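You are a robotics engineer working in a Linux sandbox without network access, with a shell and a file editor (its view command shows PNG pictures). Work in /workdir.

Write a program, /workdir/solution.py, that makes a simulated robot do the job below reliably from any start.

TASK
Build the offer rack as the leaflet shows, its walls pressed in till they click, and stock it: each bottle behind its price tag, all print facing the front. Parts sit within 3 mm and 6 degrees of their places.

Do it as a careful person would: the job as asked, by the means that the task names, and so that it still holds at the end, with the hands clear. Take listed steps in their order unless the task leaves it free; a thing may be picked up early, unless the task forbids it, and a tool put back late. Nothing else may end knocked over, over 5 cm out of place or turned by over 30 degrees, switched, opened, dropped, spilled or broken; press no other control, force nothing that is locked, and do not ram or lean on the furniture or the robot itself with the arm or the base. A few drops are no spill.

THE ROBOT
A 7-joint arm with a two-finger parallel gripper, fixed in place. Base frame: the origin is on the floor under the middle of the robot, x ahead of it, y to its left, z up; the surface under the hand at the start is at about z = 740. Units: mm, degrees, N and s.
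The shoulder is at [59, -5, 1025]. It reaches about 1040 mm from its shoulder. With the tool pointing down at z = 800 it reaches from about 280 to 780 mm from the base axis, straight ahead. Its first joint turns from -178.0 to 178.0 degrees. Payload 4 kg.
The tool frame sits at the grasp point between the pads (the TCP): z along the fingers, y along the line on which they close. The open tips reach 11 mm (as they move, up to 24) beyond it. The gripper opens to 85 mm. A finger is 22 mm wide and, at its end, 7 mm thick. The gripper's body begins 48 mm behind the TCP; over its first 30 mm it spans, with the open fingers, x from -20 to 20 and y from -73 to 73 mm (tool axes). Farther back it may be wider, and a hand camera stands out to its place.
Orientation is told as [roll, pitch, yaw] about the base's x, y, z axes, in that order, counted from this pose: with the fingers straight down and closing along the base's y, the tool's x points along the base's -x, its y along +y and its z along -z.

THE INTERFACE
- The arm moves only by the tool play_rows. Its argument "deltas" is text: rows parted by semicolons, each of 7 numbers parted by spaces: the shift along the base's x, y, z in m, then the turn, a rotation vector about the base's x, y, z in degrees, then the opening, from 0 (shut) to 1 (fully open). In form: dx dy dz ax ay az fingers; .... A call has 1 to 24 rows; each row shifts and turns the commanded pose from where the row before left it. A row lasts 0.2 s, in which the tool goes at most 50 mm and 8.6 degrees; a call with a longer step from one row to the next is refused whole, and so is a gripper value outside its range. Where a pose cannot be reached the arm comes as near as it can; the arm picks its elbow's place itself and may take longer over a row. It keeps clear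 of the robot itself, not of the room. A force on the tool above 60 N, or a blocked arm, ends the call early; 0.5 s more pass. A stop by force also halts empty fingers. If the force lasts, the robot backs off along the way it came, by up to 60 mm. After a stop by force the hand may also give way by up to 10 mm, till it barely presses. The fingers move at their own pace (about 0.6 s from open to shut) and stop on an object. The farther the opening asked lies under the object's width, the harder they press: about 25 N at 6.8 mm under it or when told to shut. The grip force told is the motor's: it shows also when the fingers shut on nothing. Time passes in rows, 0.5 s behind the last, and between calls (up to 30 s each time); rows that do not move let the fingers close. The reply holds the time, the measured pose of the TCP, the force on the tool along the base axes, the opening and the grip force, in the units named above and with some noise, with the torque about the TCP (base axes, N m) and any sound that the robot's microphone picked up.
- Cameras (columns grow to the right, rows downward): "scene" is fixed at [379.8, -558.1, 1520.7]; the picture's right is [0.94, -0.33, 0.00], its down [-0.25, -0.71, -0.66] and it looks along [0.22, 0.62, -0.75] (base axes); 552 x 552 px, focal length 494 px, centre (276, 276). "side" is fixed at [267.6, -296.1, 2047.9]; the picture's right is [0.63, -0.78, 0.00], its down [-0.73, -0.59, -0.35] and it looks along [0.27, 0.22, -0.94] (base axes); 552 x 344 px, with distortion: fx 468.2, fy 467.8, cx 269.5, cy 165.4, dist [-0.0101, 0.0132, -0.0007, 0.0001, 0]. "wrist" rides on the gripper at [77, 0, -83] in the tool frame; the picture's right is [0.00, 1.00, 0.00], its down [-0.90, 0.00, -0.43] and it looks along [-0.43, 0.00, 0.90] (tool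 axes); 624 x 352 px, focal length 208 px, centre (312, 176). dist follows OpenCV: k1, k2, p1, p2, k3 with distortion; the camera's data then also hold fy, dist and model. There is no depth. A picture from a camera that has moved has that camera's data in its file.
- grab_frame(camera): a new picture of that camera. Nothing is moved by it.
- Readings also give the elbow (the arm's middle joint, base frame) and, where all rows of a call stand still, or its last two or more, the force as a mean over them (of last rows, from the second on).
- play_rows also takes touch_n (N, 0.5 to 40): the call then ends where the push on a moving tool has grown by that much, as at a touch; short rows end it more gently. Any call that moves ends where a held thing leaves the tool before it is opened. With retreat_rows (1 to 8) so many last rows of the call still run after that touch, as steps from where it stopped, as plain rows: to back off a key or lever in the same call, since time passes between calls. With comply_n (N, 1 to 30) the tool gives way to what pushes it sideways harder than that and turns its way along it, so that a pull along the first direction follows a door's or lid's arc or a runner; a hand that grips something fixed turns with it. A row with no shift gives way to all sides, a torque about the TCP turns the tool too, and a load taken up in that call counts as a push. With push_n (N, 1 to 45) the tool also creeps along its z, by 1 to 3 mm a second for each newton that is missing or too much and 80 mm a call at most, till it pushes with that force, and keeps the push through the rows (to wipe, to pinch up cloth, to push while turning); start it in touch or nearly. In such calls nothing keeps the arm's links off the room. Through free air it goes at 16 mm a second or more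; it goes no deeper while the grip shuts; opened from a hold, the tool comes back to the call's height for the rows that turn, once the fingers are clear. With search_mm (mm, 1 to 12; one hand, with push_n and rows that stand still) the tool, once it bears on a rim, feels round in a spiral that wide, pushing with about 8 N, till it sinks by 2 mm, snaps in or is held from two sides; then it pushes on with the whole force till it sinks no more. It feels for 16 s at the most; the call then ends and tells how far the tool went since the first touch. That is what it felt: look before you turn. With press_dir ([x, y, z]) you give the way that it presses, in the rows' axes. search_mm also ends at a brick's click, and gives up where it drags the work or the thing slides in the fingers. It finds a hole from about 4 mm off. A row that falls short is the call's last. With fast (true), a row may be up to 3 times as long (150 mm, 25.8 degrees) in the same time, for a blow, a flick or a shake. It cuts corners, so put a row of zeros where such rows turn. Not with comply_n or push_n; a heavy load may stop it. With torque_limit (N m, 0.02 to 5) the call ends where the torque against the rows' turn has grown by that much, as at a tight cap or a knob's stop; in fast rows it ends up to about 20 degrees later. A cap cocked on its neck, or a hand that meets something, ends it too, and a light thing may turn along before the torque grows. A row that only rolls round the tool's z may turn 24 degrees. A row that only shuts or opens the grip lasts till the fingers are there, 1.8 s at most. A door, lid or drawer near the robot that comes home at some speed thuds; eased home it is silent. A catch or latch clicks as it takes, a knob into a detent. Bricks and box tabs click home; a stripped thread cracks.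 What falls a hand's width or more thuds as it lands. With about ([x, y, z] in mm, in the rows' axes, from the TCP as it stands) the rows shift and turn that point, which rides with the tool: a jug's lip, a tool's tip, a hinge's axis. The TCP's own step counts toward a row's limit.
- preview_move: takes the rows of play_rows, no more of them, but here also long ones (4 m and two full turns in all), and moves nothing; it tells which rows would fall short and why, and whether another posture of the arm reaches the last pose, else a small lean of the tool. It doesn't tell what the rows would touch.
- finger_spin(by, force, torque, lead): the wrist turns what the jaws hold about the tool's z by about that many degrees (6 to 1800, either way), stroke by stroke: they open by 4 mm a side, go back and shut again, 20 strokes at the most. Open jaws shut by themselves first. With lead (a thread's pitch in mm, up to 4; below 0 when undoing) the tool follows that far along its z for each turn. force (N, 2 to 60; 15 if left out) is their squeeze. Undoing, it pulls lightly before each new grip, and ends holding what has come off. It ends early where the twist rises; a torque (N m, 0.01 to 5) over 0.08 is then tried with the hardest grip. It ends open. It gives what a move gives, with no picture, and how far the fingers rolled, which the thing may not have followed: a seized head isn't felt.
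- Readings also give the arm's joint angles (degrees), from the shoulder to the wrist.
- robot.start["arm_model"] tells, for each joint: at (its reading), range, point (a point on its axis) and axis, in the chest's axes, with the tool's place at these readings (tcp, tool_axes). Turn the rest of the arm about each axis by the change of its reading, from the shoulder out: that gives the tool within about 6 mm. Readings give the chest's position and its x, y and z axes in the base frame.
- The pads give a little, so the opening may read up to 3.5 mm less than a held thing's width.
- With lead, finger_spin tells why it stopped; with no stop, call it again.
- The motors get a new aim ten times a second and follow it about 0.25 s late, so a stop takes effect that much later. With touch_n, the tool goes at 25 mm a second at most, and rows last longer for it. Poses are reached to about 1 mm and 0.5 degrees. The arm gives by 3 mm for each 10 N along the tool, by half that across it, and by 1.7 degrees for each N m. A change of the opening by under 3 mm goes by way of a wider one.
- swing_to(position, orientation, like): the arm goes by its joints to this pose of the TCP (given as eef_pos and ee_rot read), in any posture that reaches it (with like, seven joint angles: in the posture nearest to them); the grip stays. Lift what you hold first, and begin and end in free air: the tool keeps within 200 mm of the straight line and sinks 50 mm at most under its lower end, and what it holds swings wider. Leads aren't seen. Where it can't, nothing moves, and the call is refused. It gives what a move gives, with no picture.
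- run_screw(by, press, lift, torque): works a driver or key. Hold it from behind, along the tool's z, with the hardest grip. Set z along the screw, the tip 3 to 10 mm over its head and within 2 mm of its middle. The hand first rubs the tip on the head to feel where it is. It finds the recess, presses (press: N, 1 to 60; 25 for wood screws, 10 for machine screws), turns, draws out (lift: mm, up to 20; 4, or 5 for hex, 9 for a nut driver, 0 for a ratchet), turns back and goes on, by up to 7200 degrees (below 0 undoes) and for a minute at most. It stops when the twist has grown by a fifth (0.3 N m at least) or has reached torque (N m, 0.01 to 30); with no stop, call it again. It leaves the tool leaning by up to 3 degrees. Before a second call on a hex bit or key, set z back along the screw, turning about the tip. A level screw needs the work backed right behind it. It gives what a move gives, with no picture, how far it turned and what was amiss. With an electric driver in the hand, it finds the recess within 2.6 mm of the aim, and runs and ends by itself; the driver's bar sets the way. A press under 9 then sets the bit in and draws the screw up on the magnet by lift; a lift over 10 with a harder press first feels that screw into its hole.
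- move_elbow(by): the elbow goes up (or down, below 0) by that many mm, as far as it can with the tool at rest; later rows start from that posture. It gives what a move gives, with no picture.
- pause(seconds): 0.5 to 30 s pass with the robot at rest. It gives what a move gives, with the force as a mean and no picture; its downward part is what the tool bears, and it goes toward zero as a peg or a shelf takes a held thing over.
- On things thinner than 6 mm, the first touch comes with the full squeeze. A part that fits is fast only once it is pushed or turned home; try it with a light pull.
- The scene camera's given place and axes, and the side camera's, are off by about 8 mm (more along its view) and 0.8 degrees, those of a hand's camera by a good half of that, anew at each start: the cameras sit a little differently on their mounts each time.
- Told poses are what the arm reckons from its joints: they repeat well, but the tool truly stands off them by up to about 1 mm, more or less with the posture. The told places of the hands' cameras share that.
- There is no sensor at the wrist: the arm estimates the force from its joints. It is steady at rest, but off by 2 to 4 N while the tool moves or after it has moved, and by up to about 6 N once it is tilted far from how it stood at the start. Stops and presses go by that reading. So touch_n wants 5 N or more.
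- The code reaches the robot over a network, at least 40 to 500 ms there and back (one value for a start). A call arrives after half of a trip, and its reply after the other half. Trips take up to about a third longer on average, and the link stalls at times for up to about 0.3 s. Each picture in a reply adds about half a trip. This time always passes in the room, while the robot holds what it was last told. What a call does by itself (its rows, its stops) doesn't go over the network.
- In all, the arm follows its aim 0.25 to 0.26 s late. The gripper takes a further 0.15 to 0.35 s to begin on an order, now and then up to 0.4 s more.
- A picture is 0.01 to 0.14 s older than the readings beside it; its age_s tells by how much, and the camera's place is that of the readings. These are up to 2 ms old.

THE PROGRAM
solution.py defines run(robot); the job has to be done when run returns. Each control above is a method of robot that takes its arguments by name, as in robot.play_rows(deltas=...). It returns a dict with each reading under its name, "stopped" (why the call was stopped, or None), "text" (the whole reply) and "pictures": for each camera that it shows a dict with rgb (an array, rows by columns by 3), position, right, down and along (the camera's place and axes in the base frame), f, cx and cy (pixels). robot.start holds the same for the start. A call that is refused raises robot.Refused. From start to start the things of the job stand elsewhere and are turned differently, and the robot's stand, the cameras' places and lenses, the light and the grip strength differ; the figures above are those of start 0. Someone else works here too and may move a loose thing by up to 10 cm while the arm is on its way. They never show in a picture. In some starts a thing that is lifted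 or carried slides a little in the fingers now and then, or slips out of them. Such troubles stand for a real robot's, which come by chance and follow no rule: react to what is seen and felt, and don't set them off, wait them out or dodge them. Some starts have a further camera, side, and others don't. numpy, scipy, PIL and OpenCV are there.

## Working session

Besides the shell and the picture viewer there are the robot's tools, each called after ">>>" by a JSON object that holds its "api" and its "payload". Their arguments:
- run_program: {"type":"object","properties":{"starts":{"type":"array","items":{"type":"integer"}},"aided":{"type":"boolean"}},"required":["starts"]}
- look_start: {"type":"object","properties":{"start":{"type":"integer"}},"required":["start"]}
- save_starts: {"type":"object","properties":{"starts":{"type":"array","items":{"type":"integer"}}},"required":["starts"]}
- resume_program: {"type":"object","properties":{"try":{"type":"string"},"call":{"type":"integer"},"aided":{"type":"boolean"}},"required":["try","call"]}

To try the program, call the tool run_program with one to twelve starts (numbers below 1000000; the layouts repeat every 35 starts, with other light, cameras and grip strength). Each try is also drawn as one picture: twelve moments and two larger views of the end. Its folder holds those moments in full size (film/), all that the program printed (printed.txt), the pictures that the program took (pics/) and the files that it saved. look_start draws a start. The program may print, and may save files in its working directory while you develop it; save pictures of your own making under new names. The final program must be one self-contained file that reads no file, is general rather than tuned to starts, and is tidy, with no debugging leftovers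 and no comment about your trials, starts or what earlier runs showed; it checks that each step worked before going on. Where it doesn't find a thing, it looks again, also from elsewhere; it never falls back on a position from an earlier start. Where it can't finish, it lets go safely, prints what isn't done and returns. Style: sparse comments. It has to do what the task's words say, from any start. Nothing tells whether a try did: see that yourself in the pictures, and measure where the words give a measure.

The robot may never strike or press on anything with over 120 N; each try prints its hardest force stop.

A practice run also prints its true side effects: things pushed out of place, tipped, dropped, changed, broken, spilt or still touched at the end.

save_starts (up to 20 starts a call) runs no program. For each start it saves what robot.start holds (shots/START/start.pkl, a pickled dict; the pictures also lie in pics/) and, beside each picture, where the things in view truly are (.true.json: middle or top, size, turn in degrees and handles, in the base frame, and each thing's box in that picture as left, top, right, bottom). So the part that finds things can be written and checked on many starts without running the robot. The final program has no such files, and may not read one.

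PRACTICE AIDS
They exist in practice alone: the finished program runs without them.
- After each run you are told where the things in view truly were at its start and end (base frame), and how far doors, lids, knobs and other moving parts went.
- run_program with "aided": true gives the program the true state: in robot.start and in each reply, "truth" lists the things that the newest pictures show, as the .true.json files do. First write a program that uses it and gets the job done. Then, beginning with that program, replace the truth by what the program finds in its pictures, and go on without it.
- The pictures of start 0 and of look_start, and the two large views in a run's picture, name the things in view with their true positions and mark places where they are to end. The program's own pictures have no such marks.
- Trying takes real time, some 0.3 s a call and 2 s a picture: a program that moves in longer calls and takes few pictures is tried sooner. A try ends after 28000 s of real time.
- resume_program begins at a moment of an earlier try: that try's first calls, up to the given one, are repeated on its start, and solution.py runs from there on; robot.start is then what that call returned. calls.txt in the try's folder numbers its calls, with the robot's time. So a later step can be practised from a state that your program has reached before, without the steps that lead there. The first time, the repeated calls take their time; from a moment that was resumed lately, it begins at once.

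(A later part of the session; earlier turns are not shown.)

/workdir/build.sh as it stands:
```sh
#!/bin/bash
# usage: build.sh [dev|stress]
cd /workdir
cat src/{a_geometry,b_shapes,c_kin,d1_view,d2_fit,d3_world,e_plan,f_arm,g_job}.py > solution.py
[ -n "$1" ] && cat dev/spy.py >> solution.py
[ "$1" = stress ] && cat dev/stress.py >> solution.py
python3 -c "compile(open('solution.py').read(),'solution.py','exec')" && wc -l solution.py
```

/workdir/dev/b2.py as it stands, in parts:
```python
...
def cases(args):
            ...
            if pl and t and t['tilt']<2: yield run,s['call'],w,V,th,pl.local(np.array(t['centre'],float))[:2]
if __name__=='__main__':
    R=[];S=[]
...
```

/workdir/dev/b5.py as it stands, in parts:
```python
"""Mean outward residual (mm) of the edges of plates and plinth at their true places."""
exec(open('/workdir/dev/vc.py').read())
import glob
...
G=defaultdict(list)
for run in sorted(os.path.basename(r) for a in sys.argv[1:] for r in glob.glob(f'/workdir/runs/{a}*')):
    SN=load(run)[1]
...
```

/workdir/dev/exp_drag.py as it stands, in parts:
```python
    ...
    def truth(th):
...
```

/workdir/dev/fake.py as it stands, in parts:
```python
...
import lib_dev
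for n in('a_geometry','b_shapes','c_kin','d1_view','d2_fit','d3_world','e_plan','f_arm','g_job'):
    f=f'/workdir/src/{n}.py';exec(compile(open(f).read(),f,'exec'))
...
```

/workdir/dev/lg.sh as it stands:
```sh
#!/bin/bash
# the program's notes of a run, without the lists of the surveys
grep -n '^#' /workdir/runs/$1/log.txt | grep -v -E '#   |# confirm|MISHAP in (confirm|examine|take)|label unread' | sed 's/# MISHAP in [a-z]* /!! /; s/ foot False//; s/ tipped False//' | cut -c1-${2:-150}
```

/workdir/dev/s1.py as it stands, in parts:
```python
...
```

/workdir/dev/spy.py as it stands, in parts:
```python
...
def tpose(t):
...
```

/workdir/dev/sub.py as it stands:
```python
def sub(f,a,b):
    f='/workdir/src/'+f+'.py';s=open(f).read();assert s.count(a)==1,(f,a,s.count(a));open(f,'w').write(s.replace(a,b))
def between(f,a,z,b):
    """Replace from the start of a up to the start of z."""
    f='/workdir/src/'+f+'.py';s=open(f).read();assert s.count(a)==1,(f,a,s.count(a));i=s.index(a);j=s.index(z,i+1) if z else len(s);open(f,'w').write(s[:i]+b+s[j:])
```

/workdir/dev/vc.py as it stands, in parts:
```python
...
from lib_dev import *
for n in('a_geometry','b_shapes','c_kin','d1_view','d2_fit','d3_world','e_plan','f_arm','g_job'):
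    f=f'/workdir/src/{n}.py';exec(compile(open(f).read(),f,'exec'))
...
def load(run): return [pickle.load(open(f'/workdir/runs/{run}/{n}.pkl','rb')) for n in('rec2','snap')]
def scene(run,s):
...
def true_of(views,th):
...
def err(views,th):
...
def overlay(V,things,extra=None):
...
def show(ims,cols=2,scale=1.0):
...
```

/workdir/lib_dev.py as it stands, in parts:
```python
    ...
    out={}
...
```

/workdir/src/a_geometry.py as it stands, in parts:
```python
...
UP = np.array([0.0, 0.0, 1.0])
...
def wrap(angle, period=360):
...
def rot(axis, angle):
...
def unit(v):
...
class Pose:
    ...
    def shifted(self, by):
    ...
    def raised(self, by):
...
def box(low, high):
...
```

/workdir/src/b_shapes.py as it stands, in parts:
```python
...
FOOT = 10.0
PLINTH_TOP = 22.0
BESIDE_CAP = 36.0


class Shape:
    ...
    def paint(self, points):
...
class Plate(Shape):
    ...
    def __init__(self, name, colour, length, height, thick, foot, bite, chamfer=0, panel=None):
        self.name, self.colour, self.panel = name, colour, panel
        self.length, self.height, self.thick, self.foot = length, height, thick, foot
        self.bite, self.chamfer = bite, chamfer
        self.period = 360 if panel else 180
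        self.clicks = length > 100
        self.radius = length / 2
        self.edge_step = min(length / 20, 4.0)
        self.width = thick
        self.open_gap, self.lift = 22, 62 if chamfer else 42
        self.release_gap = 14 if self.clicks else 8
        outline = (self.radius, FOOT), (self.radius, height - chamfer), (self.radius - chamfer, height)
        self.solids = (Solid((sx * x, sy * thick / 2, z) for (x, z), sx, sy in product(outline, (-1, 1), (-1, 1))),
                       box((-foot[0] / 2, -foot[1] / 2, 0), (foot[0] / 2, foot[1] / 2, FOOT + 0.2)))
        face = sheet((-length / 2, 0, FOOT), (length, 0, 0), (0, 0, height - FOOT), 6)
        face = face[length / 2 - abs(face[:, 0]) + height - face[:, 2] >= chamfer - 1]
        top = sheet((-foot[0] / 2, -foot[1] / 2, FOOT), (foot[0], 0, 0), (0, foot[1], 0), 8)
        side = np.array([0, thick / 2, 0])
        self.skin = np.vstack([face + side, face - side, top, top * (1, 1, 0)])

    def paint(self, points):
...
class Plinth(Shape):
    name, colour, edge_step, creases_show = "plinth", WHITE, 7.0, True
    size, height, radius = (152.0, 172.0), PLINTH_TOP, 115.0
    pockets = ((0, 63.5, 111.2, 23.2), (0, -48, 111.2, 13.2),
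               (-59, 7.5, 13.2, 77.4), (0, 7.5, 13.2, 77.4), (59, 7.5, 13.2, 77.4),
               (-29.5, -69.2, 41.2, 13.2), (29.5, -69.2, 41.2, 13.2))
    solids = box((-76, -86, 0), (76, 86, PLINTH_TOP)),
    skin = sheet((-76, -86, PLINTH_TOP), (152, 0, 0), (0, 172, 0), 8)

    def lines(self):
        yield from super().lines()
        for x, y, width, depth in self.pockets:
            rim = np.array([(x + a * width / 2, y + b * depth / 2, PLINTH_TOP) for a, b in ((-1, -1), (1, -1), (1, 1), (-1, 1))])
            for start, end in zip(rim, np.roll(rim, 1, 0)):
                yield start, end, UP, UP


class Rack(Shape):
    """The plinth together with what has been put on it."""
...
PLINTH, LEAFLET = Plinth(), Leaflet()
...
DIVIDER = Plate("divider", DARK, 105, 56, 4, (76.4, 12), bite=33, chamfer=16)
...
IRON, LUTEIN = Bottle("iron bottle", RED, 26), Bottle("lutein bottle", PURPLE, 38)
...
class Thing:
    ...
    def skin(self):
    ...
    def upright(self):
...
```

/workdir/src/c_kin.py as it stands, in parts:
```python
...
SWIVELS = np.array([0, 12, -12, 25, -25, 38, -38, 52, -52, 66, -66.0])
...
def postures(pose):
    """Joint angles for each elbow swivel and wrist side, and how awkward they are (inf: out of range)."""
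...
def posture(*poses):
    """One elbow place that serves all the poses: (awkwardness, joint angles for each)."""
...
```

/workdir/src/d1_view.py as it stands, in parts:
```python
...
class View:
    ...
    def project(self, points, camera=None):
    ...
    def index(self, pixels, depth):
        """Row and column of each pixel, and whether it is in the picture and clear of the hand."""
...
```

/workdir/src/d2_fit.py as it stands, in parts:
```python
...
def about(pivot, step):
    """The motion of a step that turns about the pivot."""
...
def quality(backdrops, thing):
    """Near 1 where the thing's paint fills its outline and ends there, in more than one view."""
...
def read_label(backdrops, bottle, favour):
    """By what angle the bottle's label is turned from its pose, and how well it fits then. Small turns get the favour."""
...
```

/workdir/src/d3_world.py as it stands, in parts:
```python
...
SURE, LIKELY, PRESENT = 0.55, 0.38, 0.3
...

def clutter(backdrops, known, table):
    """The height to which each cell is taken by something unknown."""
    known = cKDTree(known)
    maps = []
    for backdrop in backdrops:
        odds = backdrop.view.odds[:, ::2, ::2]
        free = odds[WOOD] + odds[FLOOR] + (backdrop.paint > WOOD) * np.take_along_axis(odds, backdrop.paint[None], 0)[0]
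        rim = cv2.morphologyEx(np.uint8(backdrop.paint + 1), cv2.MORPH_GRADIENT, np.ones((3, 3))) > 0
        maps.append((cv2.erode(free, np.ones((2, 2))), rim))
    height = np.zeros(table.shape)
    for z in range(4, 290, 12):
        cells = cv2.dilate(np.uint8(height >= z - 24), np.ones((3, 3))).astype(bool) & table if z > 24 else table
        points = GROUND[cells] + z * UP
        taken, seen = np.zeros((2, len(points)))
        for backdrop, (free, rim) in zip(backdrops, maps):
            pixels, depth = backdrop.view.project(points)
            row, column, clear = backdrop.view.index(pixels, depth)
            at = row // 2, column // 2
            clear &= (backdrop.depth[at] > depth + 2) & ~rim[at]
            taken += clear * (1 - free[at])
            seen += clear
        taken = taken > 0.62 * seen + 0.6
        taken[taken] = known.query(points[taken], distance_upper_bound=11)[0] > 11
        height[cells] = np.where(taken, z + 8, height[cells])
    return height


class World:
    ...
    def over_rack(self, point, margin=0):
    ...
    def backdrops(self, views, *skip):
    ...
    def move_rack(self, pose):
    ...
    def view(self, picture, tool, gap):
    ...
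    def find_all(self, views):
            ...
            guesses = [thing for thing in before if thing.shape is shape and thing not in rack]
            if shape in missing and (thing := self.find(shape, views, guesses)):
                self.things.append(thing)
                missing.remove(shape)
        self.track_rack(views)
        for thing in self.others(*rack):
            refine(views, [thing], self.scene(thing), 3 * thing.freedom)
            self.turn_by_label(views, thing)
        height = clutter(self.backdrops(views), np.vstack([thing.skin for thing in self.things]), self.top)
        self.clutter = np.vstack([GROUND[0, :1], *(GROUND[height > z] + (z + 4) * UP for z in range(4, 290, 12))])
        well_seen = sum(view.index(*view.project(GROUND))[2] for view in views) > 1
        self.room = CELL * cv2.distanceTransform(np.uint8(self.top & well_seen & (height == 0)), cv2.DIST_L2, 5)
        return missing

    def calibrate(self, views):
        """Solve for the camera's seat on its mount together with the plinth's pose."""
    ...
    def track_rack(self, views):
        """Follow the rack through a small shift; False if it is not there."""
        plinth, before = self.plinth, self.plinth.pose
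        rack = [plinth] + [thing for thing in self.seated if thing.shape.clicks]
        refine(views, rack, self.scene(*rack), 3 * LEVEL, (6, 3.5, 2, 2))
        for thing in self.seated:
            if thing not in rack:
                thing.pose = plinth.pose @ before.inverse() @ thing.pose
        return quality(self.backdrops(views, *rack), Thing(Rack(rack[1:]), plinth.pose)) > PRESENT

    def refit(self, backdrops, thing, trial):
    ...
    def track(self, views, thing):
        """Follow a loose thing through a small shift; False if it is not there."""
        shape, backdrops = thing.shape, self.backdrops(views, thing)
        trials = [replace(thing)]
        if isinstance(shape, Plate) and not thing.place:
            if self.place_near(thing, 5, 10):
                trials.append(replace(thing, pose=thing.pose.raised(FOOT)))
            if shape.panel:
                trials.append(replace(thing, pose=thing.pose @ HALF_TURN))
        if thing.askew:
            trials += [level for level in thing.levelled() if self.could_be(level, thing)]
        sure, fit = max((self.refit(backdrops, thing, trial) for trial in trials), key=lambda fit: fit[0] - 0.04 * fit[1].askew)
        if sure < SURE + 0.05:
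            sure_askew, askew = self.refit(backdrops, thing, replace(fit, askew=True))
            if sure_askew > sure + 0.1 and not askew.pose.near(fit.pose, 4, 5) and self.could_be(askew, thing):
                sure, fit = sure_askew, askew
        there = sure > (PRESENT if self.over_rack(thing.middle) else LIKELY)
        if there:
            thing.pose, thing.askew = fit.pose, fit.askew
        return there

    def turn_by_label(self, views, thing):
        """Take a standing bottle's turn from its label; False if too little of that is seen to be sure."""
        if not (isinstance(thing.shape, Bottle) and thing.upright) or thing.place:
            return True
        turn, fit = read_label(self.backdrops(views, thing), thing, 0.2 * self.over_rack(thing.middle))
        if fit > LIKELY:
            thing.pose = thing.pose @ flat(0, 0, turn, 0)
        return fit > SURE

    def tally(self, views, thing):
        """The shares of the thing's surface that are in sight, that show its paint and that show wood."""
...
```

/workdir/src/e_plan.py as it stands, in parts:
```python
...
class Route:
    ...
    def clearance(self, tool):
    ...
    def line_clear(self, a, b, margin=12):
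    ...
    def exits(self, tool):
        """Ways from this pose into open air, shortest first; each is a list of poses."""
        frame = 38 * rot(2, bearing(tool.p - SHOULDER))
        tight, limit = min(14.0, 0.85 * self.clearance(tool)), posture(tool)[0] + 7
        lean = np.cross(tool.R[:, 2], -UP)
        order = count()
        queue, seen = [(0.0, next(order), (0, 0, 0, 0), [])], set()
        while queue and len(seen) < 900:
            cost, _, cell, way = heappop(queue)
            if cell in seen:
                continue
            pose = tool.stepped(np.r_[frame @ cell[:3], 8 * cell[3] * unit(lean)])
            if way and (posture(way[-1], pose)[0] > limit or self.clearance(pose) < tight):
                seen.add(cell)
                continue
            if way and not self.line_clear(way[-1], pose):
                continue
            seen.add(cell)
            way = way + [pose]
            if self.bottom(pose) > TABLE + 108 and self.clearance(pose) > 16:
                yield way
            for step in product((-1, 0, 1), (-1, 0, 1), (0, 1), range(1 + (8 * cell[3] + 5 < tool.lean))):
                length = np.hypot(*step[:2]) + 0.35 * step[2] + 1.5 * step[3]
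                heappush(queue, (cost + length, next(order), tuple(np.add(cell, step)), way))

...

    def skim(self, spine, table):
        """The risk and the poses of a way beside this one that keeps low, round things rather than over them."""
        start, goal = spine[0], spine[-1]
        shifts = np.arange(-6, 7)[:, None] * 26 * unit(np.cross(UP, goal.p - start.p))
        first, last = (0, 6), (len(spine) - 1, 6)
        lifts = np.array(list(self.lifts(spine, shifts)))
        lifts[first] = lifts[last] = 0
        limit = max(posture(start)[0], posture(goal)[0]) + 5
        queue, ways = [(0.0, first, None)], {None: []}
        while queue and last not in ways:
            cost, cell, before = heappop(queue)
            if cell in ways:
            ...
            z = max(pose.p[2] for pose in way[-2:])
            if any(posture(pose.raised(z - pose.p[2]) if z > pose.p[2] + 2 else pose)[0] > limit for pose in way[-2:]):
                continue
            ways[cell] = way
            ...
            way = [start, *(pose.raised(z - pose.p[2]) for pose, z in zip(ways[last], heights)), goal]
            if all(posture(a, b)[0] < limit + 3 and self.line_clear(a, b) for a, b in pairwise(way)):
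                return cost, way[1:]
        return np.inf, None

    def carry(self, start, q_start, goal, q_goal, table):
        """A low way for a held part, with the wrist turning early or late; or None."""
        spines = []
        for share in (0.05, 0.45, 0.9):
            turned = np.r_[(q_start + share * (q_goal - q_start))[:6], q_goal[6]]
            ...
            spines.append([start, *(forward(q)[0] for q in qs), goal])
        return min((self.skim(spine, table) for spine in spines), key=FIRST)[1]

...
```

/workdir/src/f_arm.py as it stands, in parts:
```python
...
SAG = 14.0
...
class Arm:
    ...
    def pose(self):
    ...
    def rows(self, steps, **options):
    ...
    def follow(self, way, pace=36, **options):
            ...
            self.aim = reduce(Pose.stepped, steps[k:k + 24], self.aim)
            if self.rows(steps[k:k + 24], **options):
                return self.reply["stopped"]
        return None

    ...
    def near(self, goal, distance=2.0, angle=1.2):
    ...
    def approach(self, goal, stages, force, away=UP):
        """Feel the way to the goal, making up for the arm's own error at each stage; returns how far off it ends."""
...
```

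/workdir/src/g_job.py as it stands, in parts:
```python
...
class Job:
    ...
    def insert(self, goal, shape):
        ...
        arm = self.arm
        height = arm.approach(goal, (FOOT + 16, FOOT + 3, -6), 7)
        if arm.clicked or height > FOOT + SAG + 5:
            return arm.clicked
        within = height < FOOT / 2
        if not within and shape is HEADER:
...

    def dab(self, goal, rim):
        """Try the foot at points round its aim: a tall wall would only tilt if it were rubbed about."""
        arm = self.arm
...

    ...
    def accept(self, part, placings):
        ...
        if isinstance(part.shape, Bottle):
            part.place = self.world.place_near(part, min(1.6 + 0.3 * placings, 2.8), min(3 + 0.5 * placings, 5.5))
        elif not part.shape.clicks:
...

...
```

```bash
cd /workdir; grep -E -B7 -A14 "^302 t" runs/016_start116/log.txt | grep -v '^#  ' | sed -E 's/follow<//; s/<perform<advance//; s/F\[[^]]*\]//' | cut -c1-200 | head -16;  grep -E -B26 "^69 t" runs/016_start125/log.txt | grep -E 'go<|approach' | sed -E 's/follow<//; s/<put<perform<advance//; s/ q\[.*\]//; s/stopped.*/S/; s/\{.*\}//; s/ g[0-9].*[0-9] / /' | cut -c1-120 | tail -14
```

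```text
296 t655.4 grip<take  [628.2, -104.3, 777.4] [-0.2, -10.1, 144.6]  g47.1/0.0 q[-12, 58, 0, 63, -5, 68, -20]  
297 t656.6 grip<take  [628.2, -104.3, 777.5] [-0.2, -10.1, 144.6]  g38.1/43.8 q[-12, 58, 0, 63, -5, 68, -20]  
# took iron bottle lean 80 cost 6.4 gap 60 foot False tipped False
298 t658.0 withdraw  [628.0, -104.9, 819.2] [-0.2, -10.0, 144.6]  g38.1/43.6 q[-12, 55, 1, 62, -5, 73, -21]  
299 t665.8 travel<travel<stand  [530.8, 19.8, 808.4] [42.5, -16.4, 33.1]  g38.1/43.9 q[-14, 56, 10, 81, -43, 80, -96]  
300 t671.2 travel<travel<stand  [607.8, 155.6, 936.3] [68.7, 48.9, -29.2]  g37.5/45.0 q[-11, 53, 8, 96, -83, 85, -172]  
301 t673.4 travel<travel<stand  [597.4, 143.9, 986.4] [70.6, 50.8, -31.1]  g37.5/43.3 q[-1, 49, 26, 101, -91, 98, -175]  
302 t675.0 travel<travel<stand  [593.3, 132.7, 900.2] [70.4, 54.2, -34.8]  g37.5/43.8 q[-8, 58, 18, 103, -92, 94, -166]  
303 t676.6 go<travel<travel<stand  [593.2, 132.8, 986.6] [70.6, 53.7, -34.6]  g37.5/44.1 q[-6, 47, 20, 104, -90, 94, -176]  
304 t677.4 go<travel<travel<stand  [592.2, 132.7, 988.3] [70.6, 53.7, -34.6]  g37.5/43.7 q[-6, 47, 20, 104, -90, 94, -176]  
305 t678.2 go<travel<travel<stand  [592.4, 133.4, 990.2] [70.9, 53.3, -34.9]  g37.5/43.3 q[-7, 46, 19, 105, -90, 93, -175]  
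# MISHAP in advance the arm fell short of its pose
306 t683.2 travel<travel<stand<put_away<recover  [534.3, 151.4, 1031.0] [65.8, 50.0, -27.8]  g37.5/43.9 q[15, 48, 54, 105, -89, 117, -176]  
307 t684.2 travel<travel<stand<put_away<recover  [532.5, 152.6, 1032.8] [65.0, 48.8, -25.3]  g37.5/43.5 q[15, 48, 53, 103, -88, 118, -175]  
308 t685.0 travel<travel<stand<put_away<recover  [532.4, 151.5, 1032.9] [65.0, 48.8, -25.3]  g37.5/44.1 q[14, 48, 53, 103, -87, 118, -175]  
309 t685.8 travel<travel<stand<put_away<recover  [532.4, 151.6, 1032.7] [65.0, 48.8, -25.3]  g37.5/44.0 q[14, 48, 53, 103, -87, 118, -175]  
45 t111.7 approach<dab<insert<put  [729.7, 320.6, 935.2] [0.0, 40.0, -83.6] F[0.4, 0.4, 0.3]  
46 t113.2 approach<dab<insert<put  [730.0, 320.4, 932.7] [0.1, 40.2, -83.5] F[-1.4, -0.8, 0.8]  S
48 t116.1 approach<dab<insert<put  [725.8, 321.9, 931.2] [0.0, 39.3, -83.1] F[-0.6, -1.1, -0.5]  S
50 t119.0 approach<dab<insert<put  [727.0, 320.1, 931.8] [0.0, 40.4, -83.1] F[-0.3, -2.3, 1.1]  S
52 t121.8 approach<dab<insert<put  [727.1, 321.6, 931.7] [-0.1, 40.4, -83.1] F[-0.5, -2.0, 1.0]  S
54 t123.8 approach<dab<insert<put  [728.3, 319.7, 935.6] [0.1, 39.9, -83.5] F[0.7, -1.3, -1.2]  
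55 t125.3 approach<dab<insert<put  [728.5, 319.4, 933.3] [0.3, 40.2, -83.3] F[0.8, -1.2, 1.5]  S
57 t128.2 approach<dab<insert<put  [726.1, 322.7, 930.5] [-0.2, 39.6, -83.1] F[-1.6, -0.2, 0.4]  S
59 t131.1 approach<dab<insert<put  [727.6, 321.3, 930.4] [-0.6, 40.0, -83.8] F[-0.6, -1.7, 1.3]  S
61 t134.0 approach<dab<insert<put  [727.4, 319.7, 933.8] [0.5, 40.2, -82.7] F[-0.3, -3.0, 0.3]  S
63 t136.0 approach<dab<insert<put  [730.0, 322.6, 935.7] [0.2, 39.6, -82.9] F[-2.0, -1.5, -1.1]  
64 t137.4 approach<dab<insert<put  [730.6, 321.9, 934.4] [0.2, 39.6, -82.8] F[-1.7, -1.5, 0.1]  S
66 t140.3 approach<dab<insert<put  [725.3, 321.0, 930.0] [-0.1, 40.0, -83.6] F[0.2, -1.0, 0.5]  S
68 t143.2 approach<dab<insert<put  [726.5, 320.1, 930.0] [-0.2, 40.1, -83.6] F[-1.0, -0.5, 2.2]  S
```

```bash
cd /workdir; cat > /tmp/e4.py <<'EOF'
exec(open('/workdir/dev/sub.py').read())
sub('e_plan','''        tight, limit = min(14.0, 0.85 * self.clearance(tool)), posture(tool)[0] + 7
''','''        tight, limit = min(14.0, 0.85 * self.clearance(tool)), np.nan_to_num(posture(tool)[0], posinf=8) + 7
''')
sub('e_plan','''            if way and (posture(way[-1], pose)[0] > limit or self.clearance(pose) < tight):
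''','''            if way and (posture(*way[1:][-1:], pose)[0] > limit or self.clearance(pose) < tight):
''')
sub('e_plan','''    def skim(self, spine, table):''','''    def skim(self, spine, table, awkward):''')
sub('e_plan','''        limit = max(posture(start)[0], posture(goal)[0]) + 5
''','''        limit = min(max(awkward(start), awkward(goal)), 12) + 5
''')
sub('e_plan','''            if any(posture(pose.raised(z - pose.p[2]) if z > pose.p[2] + 2 else pose)[0] > limit for pose in way[-2:]):
''','''            if any(awkward(pose.raised(z - pose.p[2]) if z > pose.p[2] + 2 else pose) > limit for pose in way[-2:]):
''')
sub('e_plan','''            if all(posture(a, b)[0] < limit + 3 and self.line_clear(a, b) for a, b in pairwise(way)):
''','''            if all(awkward(b) < limit + 3 and self.line_clear(a, b) for a, b in pairwise(way)):
''')
sub('e_plan','''        spines = []
        for share''','''        def awkward(pose):
            """Rows leave the elbow to the robot, so the way must suit it upright."""
            return postures(pose)[1][len(SWIVELS) * (q_start[5] < 0)]

        spines = []
        for share''')
sub('e_plan','self.skim(spine, table) for','self.skim(spine, table, awkward) for')
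sub('f_arm','''            if self.rows(steps[k:k + 24], **options):
                return self.reply["stopped"]
''','''            if self.rows(steps[k:k + 24], **options) or not self.near(self.aim, 12, 6):
                self.aim = self.pose
                return self.reply["stopped"] or "fell short"
''')
between('g_job','        height = arm.approach(goal, (FOOT + 16, FOOT + 3, -6), 7)','        within = height < FOOT / 2','''        stages, too_high = (FOOT + 16, FOOT + 3, -6), FOOT + SAG + 5
        height = arm.approach(goal, stages, 7)
        if height > too_high and shape is DIVIDER and self.dab(goal, height):
            height = arm.approach(goal, stages, 7)
        if arm.clicked or height > too_high:
            return arm.clicked
''')
sub('g_job','''        """Try the foot at points round its aim: a tall wall would only tilt if it were rubbed about."""''','''        """Try points round the aim till the wall gets past the rim: rubbed about, it would only tilt."""''')
sub('b_shapes','box((-foot[0] / 2, -foot[1] / 2, 0), (foot[0] / 2, foot[1] / 2, FOOT + 0.2))','box((-foot[0] / 2, -foot[1] / 2, SEAM), (foot[0] / 2, foot[1] / 2, FOOT + 0.2))')
sub('b_shapes','solids = box((-76, -86, 0), (76, 86, PLINTH_TOP)),','solids = box((-76, -86, 1.4 * SEAM), (76, 86, PLINTH_TOP)),')
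sub('b_shapes','''BESIDE_CAP = 36.0
''','''BESIDE_CAP = 36.0
SEAM = 1.2  # so much of a side is lost in the shade where it meets the table
''')
EOF
python3 /tmp/e4.py; cat > dev/b6.py <<'EOF'
"""Calibrates afresh, then tracks every upright plate and the plinth; errors against the truth."""
exec(open('/workdir/dev/vc.py').read().replace("open(f).read()","open(f).read().replace('SEAM = 1.2','SEAM = '+sys.argv[1])"))
import glob
from collections import defaultdict
G=defaultdict(list)
for run in sorted(os.path.basename(r) for a in sys.argv[2:] for r in glob.glob(f'/workdir/runs/{a}*')):
    SN=load(run)[1];s=max((s for s in SN[:4] if s['kind']=='survey'),key=lambda s:len(s['views']))
    w,V,_,_=scene(run,s);w.calibrate(V);mount=(w.mount.p,w.mount.R);E=defaultdict(list)
    for k,s in enumerate(SN):
        if s['kind']!='confirm' or k+1<len(SN) and SN[k+1]['views'][0][0]==s['views'][0][0]: continue
        w,V,th,held=scene(run,dict(s,mount=mount));t=true_of(V,th)
        if not t or t['tilt']>1 or th.pose.p[2]>745: continue
        if not (w.track_rack(V) if th is w.plinth else w.track(V,th)): continue
        d=unit(np.mean([unit(th.middle-v.camera.p) for v in V],0)[:2]);e=(th.middle-t['centre'])[:2]
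        G[th.shape.name.split()[-1]].append([e@d,np.hypot(*e)]);E[th is w.plinth].append(e)
    G['plinth-parts'].append([0,np.hypot(*(np.mean(E[True],0)-np.mean(E[False],0)))])
print(sys.argv[1],*[f'{k} along {np.mean(a,0)[0]:.2f} rms {np.sqrt((np.array(a)[:,1]**2).mean()):.2f};' for k,a in sorted(G.items())])
EOF
export OMP_NUM_THREADS=1; A="015_start11[013] 016_start11 016_start12[02345] 016_start133"; (timeout 560 python3 dev/b6.py 0.0 $A > /tmp/b3.txt &);  timeout 560 python3 dev/b6.py 1.2 $A; sleep 3; cat /tmp/b3.txt
```

```text
1.2 board along 0.20 rms 1.04; bottle along -0.20 rms 1.05; divider along -0.00 rms 1.02; fence along -0.07 rms 0.98; plinth along 0.04 rms 1.02; plinth-parts along 0.00 rms 0.31; tag along 0.04 rms 0.97;
0.0 board along 0.24 rms 1.05; bottle along -0.20 rms 1.05; divider along 0.01 rms 1.03; fence along -0.17 rms 1.00; plinth along 0.05 rms 1.04; plinth-parts along 0.00 rms 0.32; tag along 0.08 rms 0.97;
```

```bash
cd /workdir; python3 - <<'EOF'
exec(open('/workdir/dev/sub.py').read())
sub('b_shapes','-foot[1] / 2, SEAM)','-foot[1] / 2, 0)');sub('b_shapes','-86, 1.4 * SEAM)','-86, 0)');sub('b_shapes','SEAM = 1.2  # so much of a side is lost in the shade where it meets the table\n','')
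EOF
grep -h ACCEPT runs/016_start116/log.txt | grep -E 'ACCEPT (7|8) '; cat > dev/b7.py <<'EOF'
"""Error of a racked bottle's measured turn."""
exec(open('/workdir/dev/b2.py').read().replace("__name__=='__main__'","0"))
R=[]
for run,call,w,V,th,tr in cases(sys.argv[1:]):
    if th.place: continue
    w.track_rack(V);w.track(V,th);turn,fit=read_label(w.backdrops(V,th),th,0.2);t=true_of(V,th)
    e=wrap(th.pose.yaw+turn-tpose(t).yaw);R.append((e,fit,len(V),th.shape is IRON,tr[1]>5))
    if abs(e)>2: print(run,call,len(V),round(e,1),round(fit,2))
R=np.array(R);print(len(R),R[:,0].mean().round(2),R[:,0].std().round(2),'iron',R[R[:,3]>0,0].mean().round(2),'lutein',R[R[:,3]==0,0].mean().round(2),'fit',np.percentile(R[:,1],(0,10,50)))
EOF
OMP_NUM_THREADS=1 timeout 560 python3 dev/b7.py 013_start101 015_start108 015_start109 015_start11[013] 016; dev/lg.sh 016_start120 150 | grep -v -E 'ACCEPT|found' | sed -n '1,44p' | cut -d: -f2- | cut -c1-120
```

```text
# ACCEPT 7 1 True off [-0.6, 0.7, 0.0] 0.8 true ([0.4, 1.0, 0.5], 2, 0)
# ACCEPT 8 1 True off [-0.9, -1.1, 0.0] 3.4 true ([0.0, 0.4, 0.5], 5, 0)
# ACCEPT 7 44 True off [-0.6, 0.6, -0.0] 0.8 true ([-0.0, 1.9, 0.5], 2, 0)
# ACCEPT 8 44 True off [-0.6, -0.9, -0.0] 3.4 true ([0.0, 0.4, 0.5], 5, 0)
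015_start108 726 2 -2.2 0.61
015_start109 538 2 -2.9 0.66
015_start109 588 2 -2.3 0.62
015_start109 706 2 -2.2 0.66
015_start110 465 5 -4.5 0.42
015_start111 570 2 -2.1 0.68
015_start111 694 3 10.0 0.51
015_start111 742 5 7.8 0.39
015_start113 625 5 -2.3 0.5
128 -0.33 1.46 iron -0.44 lutein -0.18 fit [0.39 0.61 0.71]
# examined 2 header board at [825, 430, 834] e[0.5, 1.3, 0.0] yaw -0.6 tilt 0/0
# took header board lean 56 cost 7.6 gap 22
!! the arm fell short of its pose
# examined 2 header board at [727, 382, 834] e[0.5, 0.9, 0.0] yaw 0.6 tilt 0/0
# took header board lean 8 cost 3.6 gap 32 tipped True
# examined 2 front fence at [751, 184, 762] e[0.3, 1.2, 0.0] yaw 0.1 tilt 0/0
# took front fence lean 16 cost 2.3 gap 22
!! the front fence slipped out of the fingers
# examined 2 front fence at [751, 184, 762] e[-0.2, 0.9, 0.0] yaw -0.2 tilt 0/0
# took front fence lean 16 cost 1.1 gap 22
# examined 2 divider at [578, 500, 768] e[-1.0, 0.8, 0.0] yaw 0.6 tilt 0/0
# took divider lean 16 cost 0.8 gap 22
!! the divider slipped out of the fingers
# examined 2 divider at [525, 516, 745] e[-0.9, 0.8, 0.6] yaw -0.2 tilt 95/95
# examined 2 lutein bottle at [578, 38, 782] e[-0.7, 0.2, 0.5] yaw 0.0 tilt 0/0
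!! the fingers missed the divider
# examined 2 divider at [455, 524, 745] e[0.1, 0.4, 0.6] yaw 0.6 tilt 95/95
# examined 2 iron bottle at [575, 123, 782] e[-0.1, 0.7, 0.5] yaw 1.0 tilt 0/0
# took divider lean 90 cost 0.0 gap 24 foot True
# examined 2 divider at [575, 123, 853] e[0.5, 0.8, 0.0] yaw -1.2 tilt 0/0
# took divider lean 16 cost 0.0 gap 22
# examined 2 divider at [558, 601, 768] e[-0.1, 1.2, -0.0] yaw 0.5 tilt 0/0
# took divider lean 8 cost 3.5 gap 25 tipped True
!! the divider did not go into its place
# examined 2 divider at [458, 441, 768] e[-0.2, 1.2, -0.0] yaw 0.6 tilt 0/0
# took divider lean 8 cost 0.0 gap 22
# examined 2 divider at [580, 431, 745] e[-0.6, 0.6, 0.6] yaw -0.1 tilt 95/95
# dragged divider [-153.0, 47.0, 0.0] cost 0 lean 22
# examined 2 divider at [430, 477, 745] e[0.2, 0.1, 0.6] yaw 0.0 tilt 95/95
# examined 2 iron bottle at [575, 123, 782] e[0.5, 1.3, 0.5] yaw 0.3 tilt 0/0
# took divider lean 90 cost 0.0 gap 24 foot True
# examined 2 divider at [575, 123, 853] e[0.7, 0.4, 0.0] yaw -1.2 tilt 0/0
# took divider lean 8 cost 0.0 gap 22
# examined 2 iron price tag at [484, -19, 758] e[-0.0, 0.6, 0.0] yaw 0.2 tilt 0/0
# took iron price tag lean 8 cost 0.0 gap 22
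# examined 2 iron price tag at [565, 237, 770] e[-0.3, 1.5, -0.0] yaw 0.1 tilt 0/0
# examined 2 lutein price tag at [510, 110, 758] e[0.0, 0.6, 0.0] yaw -0.0 tilt 0/0
# examined 2 iron bottle at [575, 123, 782] e[0.6, 1.0, 0.5] yaw -1.1 tilt 0/0
# took iron bottle lean 10 cost 0.3 gap 60
# examined 2 lutein price tag at [509, 110, 758] e[-0.5, 0.7, 0.0] yaw 0.3 tilt 0/0
# examined 2 lutein bottle at [578, 38, 782] e[-0.6, 0.2, 0.5] yaw -0.1 tilt 0/0
# took lutein bottle lean 0 cost 0.0 gap 60
# examined 2 lutein price tag at [509, 110, 758] e[-0.9, 0.6, 0.0] yaw -0.7 tilt 0/0
!! the lutein price tag cannot be reached
```

```bash
cd /workdir; grep -n -E 'cannot be reached|missed the' runs/016_start120/log.txt | head; grep -B14 'MISHAP in take the fingers missed' runs/016_start120/log.txt | sed -E 's/follow<//; s/<perform<advance//; s/ q\[.*\]//' | cut -c1-140 | tail -9; python3 - <<'EOF'
exec(open('/workdir/dev/vc.py').read())
run='016_start120';SN=load(run)[1]
s=[s for s in SN if s['kind']=='confirm' and s['things'][s['thing']][0]=='lutein price tag'][0]
w,V,th,_=scene(run,s);c=w.clutter[np.linalg.norm(w.clutter-th.middle,axis=1)<90];print(s['call'],len(c),c.min(0),c.max(0),th.pose.p,th.pose.yaw)
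sv=[x for x in SN if x['kind']=='survey' and x['call']<s['call']][-1];w0,V0,_,_=scene(run,sv);print(sv['call'],len(V0))
ims=[]
for v in V0:
    u,z=v.project(th.middle);u=u.round().astype(int)
    if 0<u[0]<624 and 0<u[1]<352:
        im=overlay(v,[],c);r=60;ims.append(cv2.resize(cv2.copyMakeBorder(im,r,r,r,r,0)[u[1]:u[1]+2*r,u[0]:u[0]+2*r],None,fx=2.5,fy=2.5))
show(ims,4,1)
EOF
```

```text
322:# MISHAP in take the fingers missed the divider
323:# MISHAP in advance the fingers missed the divider
738:# MISHAP in advance the lutein price tag cannot be reached
# confirm 3 divider at [525, 516, 745] e[53.7, -5.4, 0.6] yaw -1.3 tilt 94/95 askew
199 t470.7 go<take<perform  [489.9, 494.3, 813.3] [-4.0, 0.3, -122.3] F[-0.2, -0.6, 0.7] g24.0/0.0  
200 t472.7 approach<take<perform {'touch_n': 5} [488.3, 495.5, 786.6] [-4.1, 0.3, -122.2] F[0.9, -0.5, 0.2] g24.0/0.0  
201 t474.6 approach<take<perform {'touch_n': 5} [487.2, 496.8, 767.2] [-4.1, 0.3, -122.2] F[0.1, -0.4, 0.6] g24.5/0.0  
202 t475.8 grip<take  [487.4, 496.8, 767.6] [-4.2, 0.4, -122.2] F[0.3, -0.1, 0.8] g17.2/0.2  
203 t477.1 grip<take  [487.5, 496.9, 767.9] [-4.2, 0.3, -122.2] F[0.7, -0.8, 0.9] g0.0/16.9  
204 t478.3 grip<take  [487.3, 496.6, 767.1] [-4.2, 0.3, -122.2] F[0.5, -0.7, 0.8] g24.0/0.0  
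205 t479.7 withdraw<take<perform  [490.6, 495.0, 809.2] [-4.2, 0.4, -122.2] F[-0.6, -0.6, -0.7] g24.0/0.0  
# MISHAP in take the fingers missed the divider
477 14 [518. 112. 748.] [536. 130. 772.] [510.06 109.71 740.  ] -69.07851768775666
334 6
```

View /tmp/a.png

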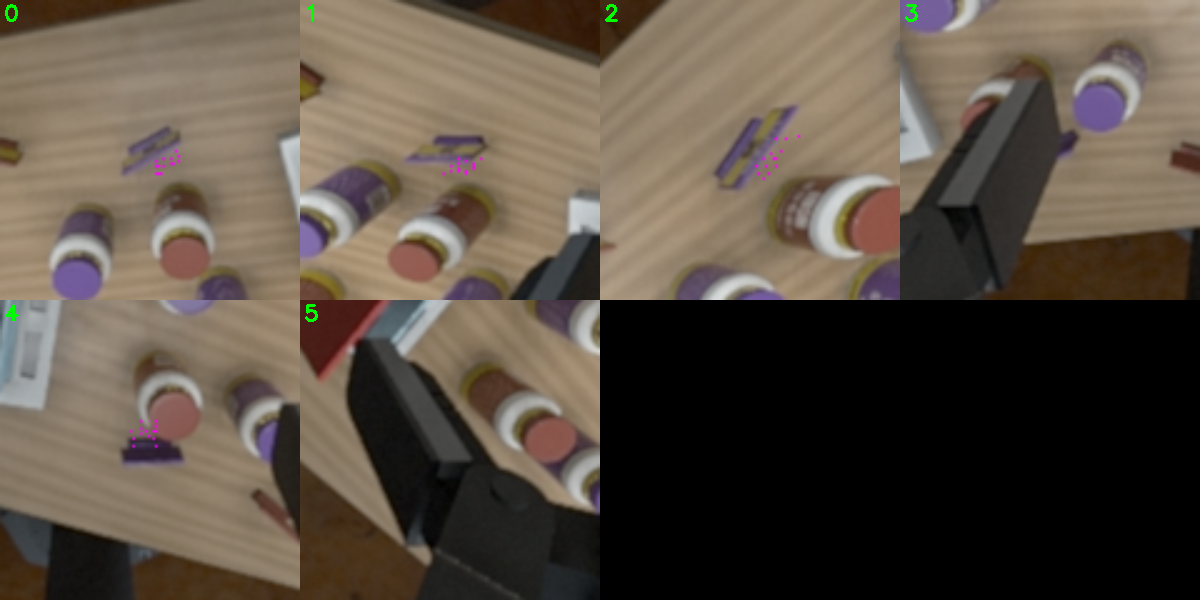

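```bash
cd /workdir; cat > /tmp/t1.py <<'EOF'
exec(open('/workdir/dev/vc.py').read())
run='016_start120';SN=load(run)[1]
sv=[x for x in SN if x['kind']=='survey' and x['call']==334][0];w,V,_,_=scene(run,sv);nx=[x for x in SN if x['call']>334][0];w2,_,_,_=scene(run,nx)
for t in w2.things:
    if np.linalg.norm(t.middle-(520,120,760))<100: print(t.shape.name,t.pose.p,t.pose.yaw)
c=w2.clutter[np.linalg.norm(w2.clutter-(520,120,760),axis=1)<60]-4*UP;print(len(c))
for b in w2.backdrops(V):
    r,cc,cl=b.view.index(*b.view.project(c));print(cl.mean(),b.view.odds[:,r,cc].mean(1).round(2),np.bincount(b.paint[r//2,cc//2]+1))
import glob
X=[]
for run in sorted(os.path.basename(r) for r in glob.glob('/workdir/runs/016*') if '121' not in r):
    SN=load(run)[1]
    for s in SN:
        if s['kind']=='confirm' and s['held'] is None and len(s['views'])>2 and s['things'][s['thing']][0]!='plinth':
            w,V,th,_=scene(run,s);ok=w.track(V,th);seen,right,wood=w.tally(V[-1:],th);t=true_of(V,th)
            X.append((round(wood-0.25*seen,3),round(seen,2),round(wood,2),run[-3:],s['call'],th.shape.name,ok,t and round(np.linalg.norm(th.middle-t['centre']))))
X.sort(reverse=True);print(len(X),*X[:9],sep='\n')
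EOF
OMP_NUM_THREADS=1 timeout 560 python3 /tmp/t1.py | sed 's/np.float[0-9]*//g; s/np.True_/T/; s/np.False_/F/'
```

```text
iron bottle [573.4  122.57 740.  ] -52.91032893058324
lutein price tag [510.06 109.71 740.  ] -69.07851768775666
14
1.0 [0.74 0.   0.01 0.02 0.   0.05 0.17 0.   0.  ] [ 0 14]
1.0 [0.64 0.   0.   0.05 0.   0.   0.29 0.   0.  ] [ 0 12  0  0  0  0  0  1  0  1]
1.0 [0.57 0.   0.01 0.07 0.   0.03 0.31 0.   0.  ] [ 0 12  0  0  0  0  0  1  0  1]
0.0 [0.   0.   0.   0.03 0.   0.97 0.   0.   0.  ] [ 0 13  0  0  0  0  0  1]
1.0 [0.43 0.   0.01 0.36 0.   0.04 0.14 0.   0.  ] [0 6 0 1 3 0 0 4]
0.0 [0.03 0.   0.02 0.01 0.   0.92 0.   0.01 0.01] [ 0 11  0  0  0  0  0  3]
175
((0.248), (0.37), (0.34), '120', 199, 'divider', T, 1)
((0.014), (0.09), (0.04), '133', 43, 'header board', T, 1)
((-0.007), (0.08), (0.01), '120', 71, 'header board', T, 1)
((-0.009), (0.1), (0.02), '120', 582, 'iron bottle', T, 1)
((-0.01), (0.06), (0.01), '119', 111, 'divider', T, 1)
((-0.01), (0.06), (0.0), '122', 114, 'divider', T, 1)
((-0.011), (0.06), (0.0), '116', 83, 'divider', T, 1)
((-0.012), (0.06), (0.0), '124', 319, 'iron bottle', T, 1)
((-0.012), (0.06), (0.0), '116', 136, 'divider', T, 1)
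```

```bash
cd /workdir; cat > /tmp/e5.py <<'EOF'
exec(open('/workdir/dev/sub.py').read())
sub('d3_world','''def clutter(backdrops, known, table):
    """The height to which each cell is taken by something unknown."""
    known = cKDTree(known)
    maps = []
''','''def clutter(backdrops, things, table):
    """The height to which each cell is taken by something unknown. The blur round known things does not count."""
    halos, maps = [(cKDTree(thing.skin), 11 if thing.shape is LEAFLET else 22) for thing in things], []
''')
sub('d3_world','''        taken[taken] = known.query(points[taken], distance_upper_bound=11)[0] > 11
''','''        for skin, width in halos:
            taken[taken] = skin.query(points[taken], distance_upper_bound=width)[0] > width
''')
sub('d3_world','clutter(self.backdrops(views), np.vstack([thing.skin for thing in self.things]), self.top)','clutter(self.backdrops(views), self.things, self.top)')
sub('d3_world','''        there = sure > (PRESENT if self.over_rack(thing.middle) else LIKELY)
''','''        seen, _, wood = backdrops[-1].tally(fit) / shape.area
        there = sure > (PRESENT if self.over_rack(thing.middle) else LIKELY) and wood < 0.3 * seen + 0.08
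''')
sub('d3_world','''        if fit > LIKELY:
            thing.pose''','''        if fit > (SURE if abs(turn) < 12 else LIKELY):
            thing.pose''')
sub('g_job','min(1.6 + 0.3 * placings, 2.8), min(3 + 0.5 * placings, 5.5)','min(1.7 + 0.2 * placings, 2.6), min(2.6 + 0.4 * placings, 5)')
EOF
python3 /tmp/e5.py; export OMP_NUM_THREADS=1; (timeout 500 python3 dev/s1.py 016_start120 016_start116 016_start133 > /tmp/z1.txt 2>&1 &); timeout 560 python3 dev/fake.py 16 15 2>&1 | tail -20; sleep 30; cut -c1-190 /tmp/z1.txt;  dev/lg.sh 016_start133 150 | grep -v -E 'ACCEPT' | grep -A9 'tag slipped' | cut -d: -f2- | cut -c1-120
```

```text
The rack is built and stocked.
16 seated 11 t 755 pics 78 bad 0 cpu 20 []
The rack is built and stocked.
15 seated 11 t 833 pics 81 bad 0 cpu 34 ['header pick 9', 'lutein pick 4', 'stand lutein']
016_start120 13 6 11s missing [] []
016_start120 21 10 6s missing [] []
016_start120 62 6 3s missing [] []
016_start120 122 6 4s missing [] []
016_start120 181 6 5s missing [] []
016_start120 221 6 4s missing [] []
016_start120 334 6 3s missing [] []
016_start120 545 6 3s missing [] []
016_start120 763 6 2s missing [] []
016_start116 13 6 11s missing [] []
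016_start116 21 10 5s missing [] []
016_start116 285 6 3s missing [] []
016_start116 336 6 3s missing [] []
016_start133 13 6 10s missing [] []
016_start133 21 10 6s missing [] []
!! the iron price tag slipped out of the fingers
# found 6 missing [] 
# examined 2 iron price tag at [564, -12, 758] e[-0.2, -0.8, 0.0] yaw -0.5 tilt 0/0
# took iron price tag lean 8 cost 3.9 gap 25 tipped True
# examined 2 iron price tag at [687, 302, 770] e[-0.3, -0.8, -0.0] yaw -2.0 tilt 0/0
# examined 2 lutein price tag at [452, 70, 758] e[1.7, -1.5, 0.0] yaw 1.6 tilt 0/0
# took lutein price tag lean 8 cost 0.0 gap 22
# examined 2 lutein price tag at [627, 304, 770] e[0.3, -0.5, -0.0] yaw 1.4 tilt 0/0
# examined 2 iron bottle at [590, 69, 782] e[-0.6, 0.0, 0.5] yaw -0.3 tilt 0/0
# took iron bottle lean 30 cost 0.4 gap 60
```

```bash
cd /workdir; grep -B3 -A20 'MISHAP in advance the plinth is not' runs/016_start133/log.txt | grep -E '^#' | grep -v '^#   [a-oq-z]' | cut -c1-120 | head -12; cat > /tmp/t1.py <<'EOF'
exec(open('/workdir/dev/vc.py').read())
import glob
X=[];ims=[]
for run in sorted(os.path.basename(r) for r in glob.glob('/workdir/runs/016*') if '121' not in r):
    SN=load(run)[1]
    for s in SN:
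        if s['kind']=='confirm' and s['things'][s['thing']][0]=='plinth':
            w,V,th,held=scene(run,s);ok=w.track_rack(V);rack=[w.plinth]+[t for t in w.seated if t.shape.clicks];T=Thing(Rack(rack[1:]),w.plinth.pose)
            b=w.backdrops(V,*rack);X.append((round(float(quality(b,T)),2),run[-3:],s['call'],(sum(x.tally(T) for x in b)/T.shape.area).round(3).tolist(),err(V,th)))
            if not ok: ims.append(overlay(V[0],w.things))
X.sort();print(len(X),*X[:7],sep='\n');show(ims,2,0.9)
EOF
OMP_NUM_THREADS=1 timeout 560 python3 /tmp/t1.py
```

```text
# MISHAP in confirm the plinth is not where it was
# MISHAP in advance the plinth is not where it was
# MISHAP in confirm the plinth is not where it was
# MISHAP in advance the plinth is not where it was
132
(0.12, '133', 597, [0.056, 0.038, 0.0], 'plinth e[0.8, -0.6, 0.0] yaw -0.0 tilt 0/0')
(0.16, '133', 639, [0.06, 0.044, 0.0], 'plinth e[0.5, -0.2, 0.0] yaw 0.0 tilt 0/0')
(0.25, '133', 450, [0.078, 0.067, 0.0], 'plinth e[0.5, -0.9, 0.0] yaw 0.5 tilt 0/0')
(0.35, '117', 440, [0.057, 0.034, 0.003], 'plinth e[-0.7, -0.8, 0.0] yaw 0.4 tilt 0/0')
(0.36, '116', 442, [0.071, 0.051, 0.0], 'plinth e[-0.3, -1.3, 0.0] yaw -0.2 tilt 0/0')
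(0.37, '133', 228, [0.111, 0.094, 0.0], 'plinth e[0.0, -0.7, 0.0] yaw -0.1 tilt 0/0')
(0.37, '133', 490, [0.117, 0.092, 0.0], 'plinth e[0.9, -0.8, 0.0] yaw 0.3 tilt 0/0')
```

View /tmp/a.png

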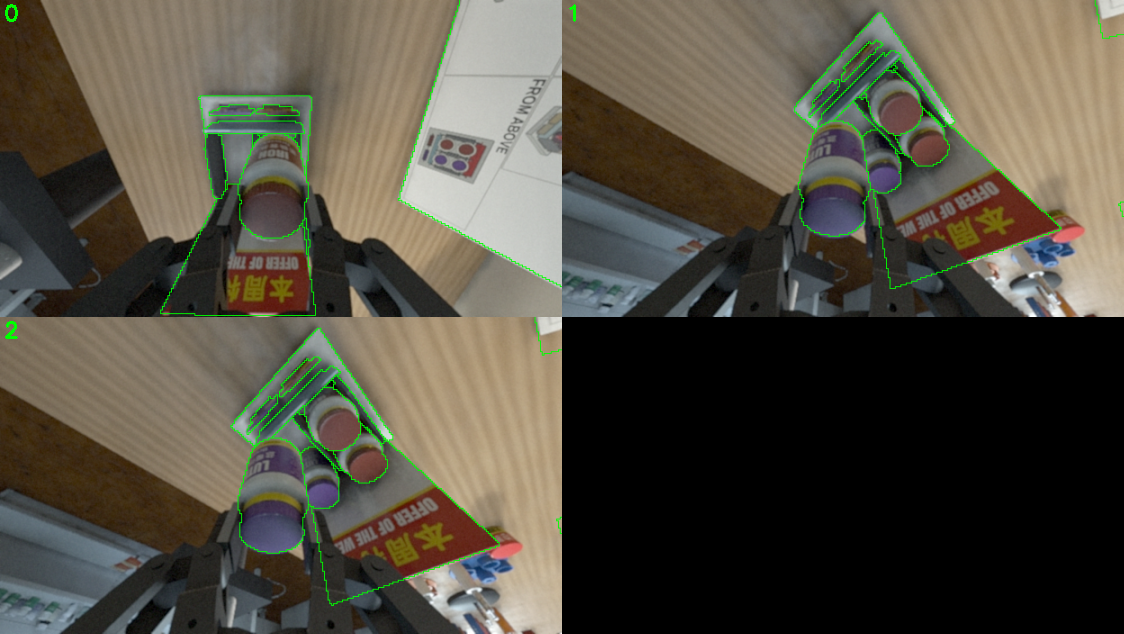

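```bash
cd /workdir; cat > /tmp/t1.py <<'EOF'
exec(open('/workdir/dev/vc.py').read())
import glob
X=[];rng=np.random.default_rng(0)
for run in sorted(os.path.basename(r) for r in glob.glob('/workdir/runs/016*') if '121' not in r):
    SN=load(run)[1]
    for s in SN:
        if s['kind']=='confirm' and s['things'][s['thing']][0]=='plinth':
            w,V,th,held=scene(run,s);p0=w.plinth.pose;rack=[w.plinth]+[t for t in w.seated if t.shape.clicks];shape=Rack(rack[1:])
            for d in(0,15,60):
                w.move_rack(p0.shifted(rot(2,rng.uniform(0,360))@(d,0,0)));w.track_rack(V);T=Thing(shape,w.plinth.pose)
                b=w.backdrops(V,*rack);X.append((d,np.linalg.norm(w.plinth.pose.p-p0.p),quality(b,T),*(sum(x.tally(T) for x in b)/T.shape.area)))
X=np.array(X);d,e,q,seen,right,wood=X.T
for name,m in(('good',e<3),('off 3-20',(e>3)&(e<20)),('far',e>20)):
    print(name,m.sum(),'q',np.percentile(q[m],(0,3,50,90,100)),'right',np.percentile((right/seen)[m],(0,3,50,90,100)),'wood',np.percentile((wood/seen)[m],(0,10,50,97,100)),'pass old',(q[m]>.3).mean().round(2),'new',((q>.3)|((right>.58*seen)&(wood<.02*seen)))[m].mean().round(2))
EOF
OMP_NUM_THREADS=1 timeout 560 python3 /tmp/t1.py
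```

```text
good 132 q [0.12 0.36 0.62 0.75 0.85] right [0.6  0.72 0.85 0.96 0.99] wood [0.   0.   0.   0.02 0.05] pass old 0.98 new 1.0
off 3-20 132 q [-0.21 -0.11  0.24  0.49  0.76] right [0.24 0.4  0.67 0.9  1.  ] wood [0.   0.   0.07 0.24 0.39] pass old 0.4 new 0.56
far 132 q [-0.61 -0.34 -0.06  0.18  0.41] right [0.07 0.09 0.35 0.6  0.78] wood [0.   0.03 0.41 0.7  0.73] pass old 0.02 new 0.05
```

```bash
cd /workdir; python3 - <<'EOF'
exec(open('/workdir/dev/sub.py').read())
sub('d3_world','''        return quality(self.backdrops(views, *rack), Thing(Rack(rack[1:]), plinth.pose)) > PRESENT
''','''        whole = Thing(Rack(rack[1:]), plinth.pose)
        seen, right, wood = sum(backdrop.tally(whole) for backdrop in self.backdrops(views, *rack))
        return right - 2 * wood >= 0.53 * seen
''')
EOF
./build.sh stress; OMP_NUM_THREADS=1 python3 dev/s1.py 016_start133:21
```

```text
2426 solution.py
016_start133 21 10 7s missing [] []
```

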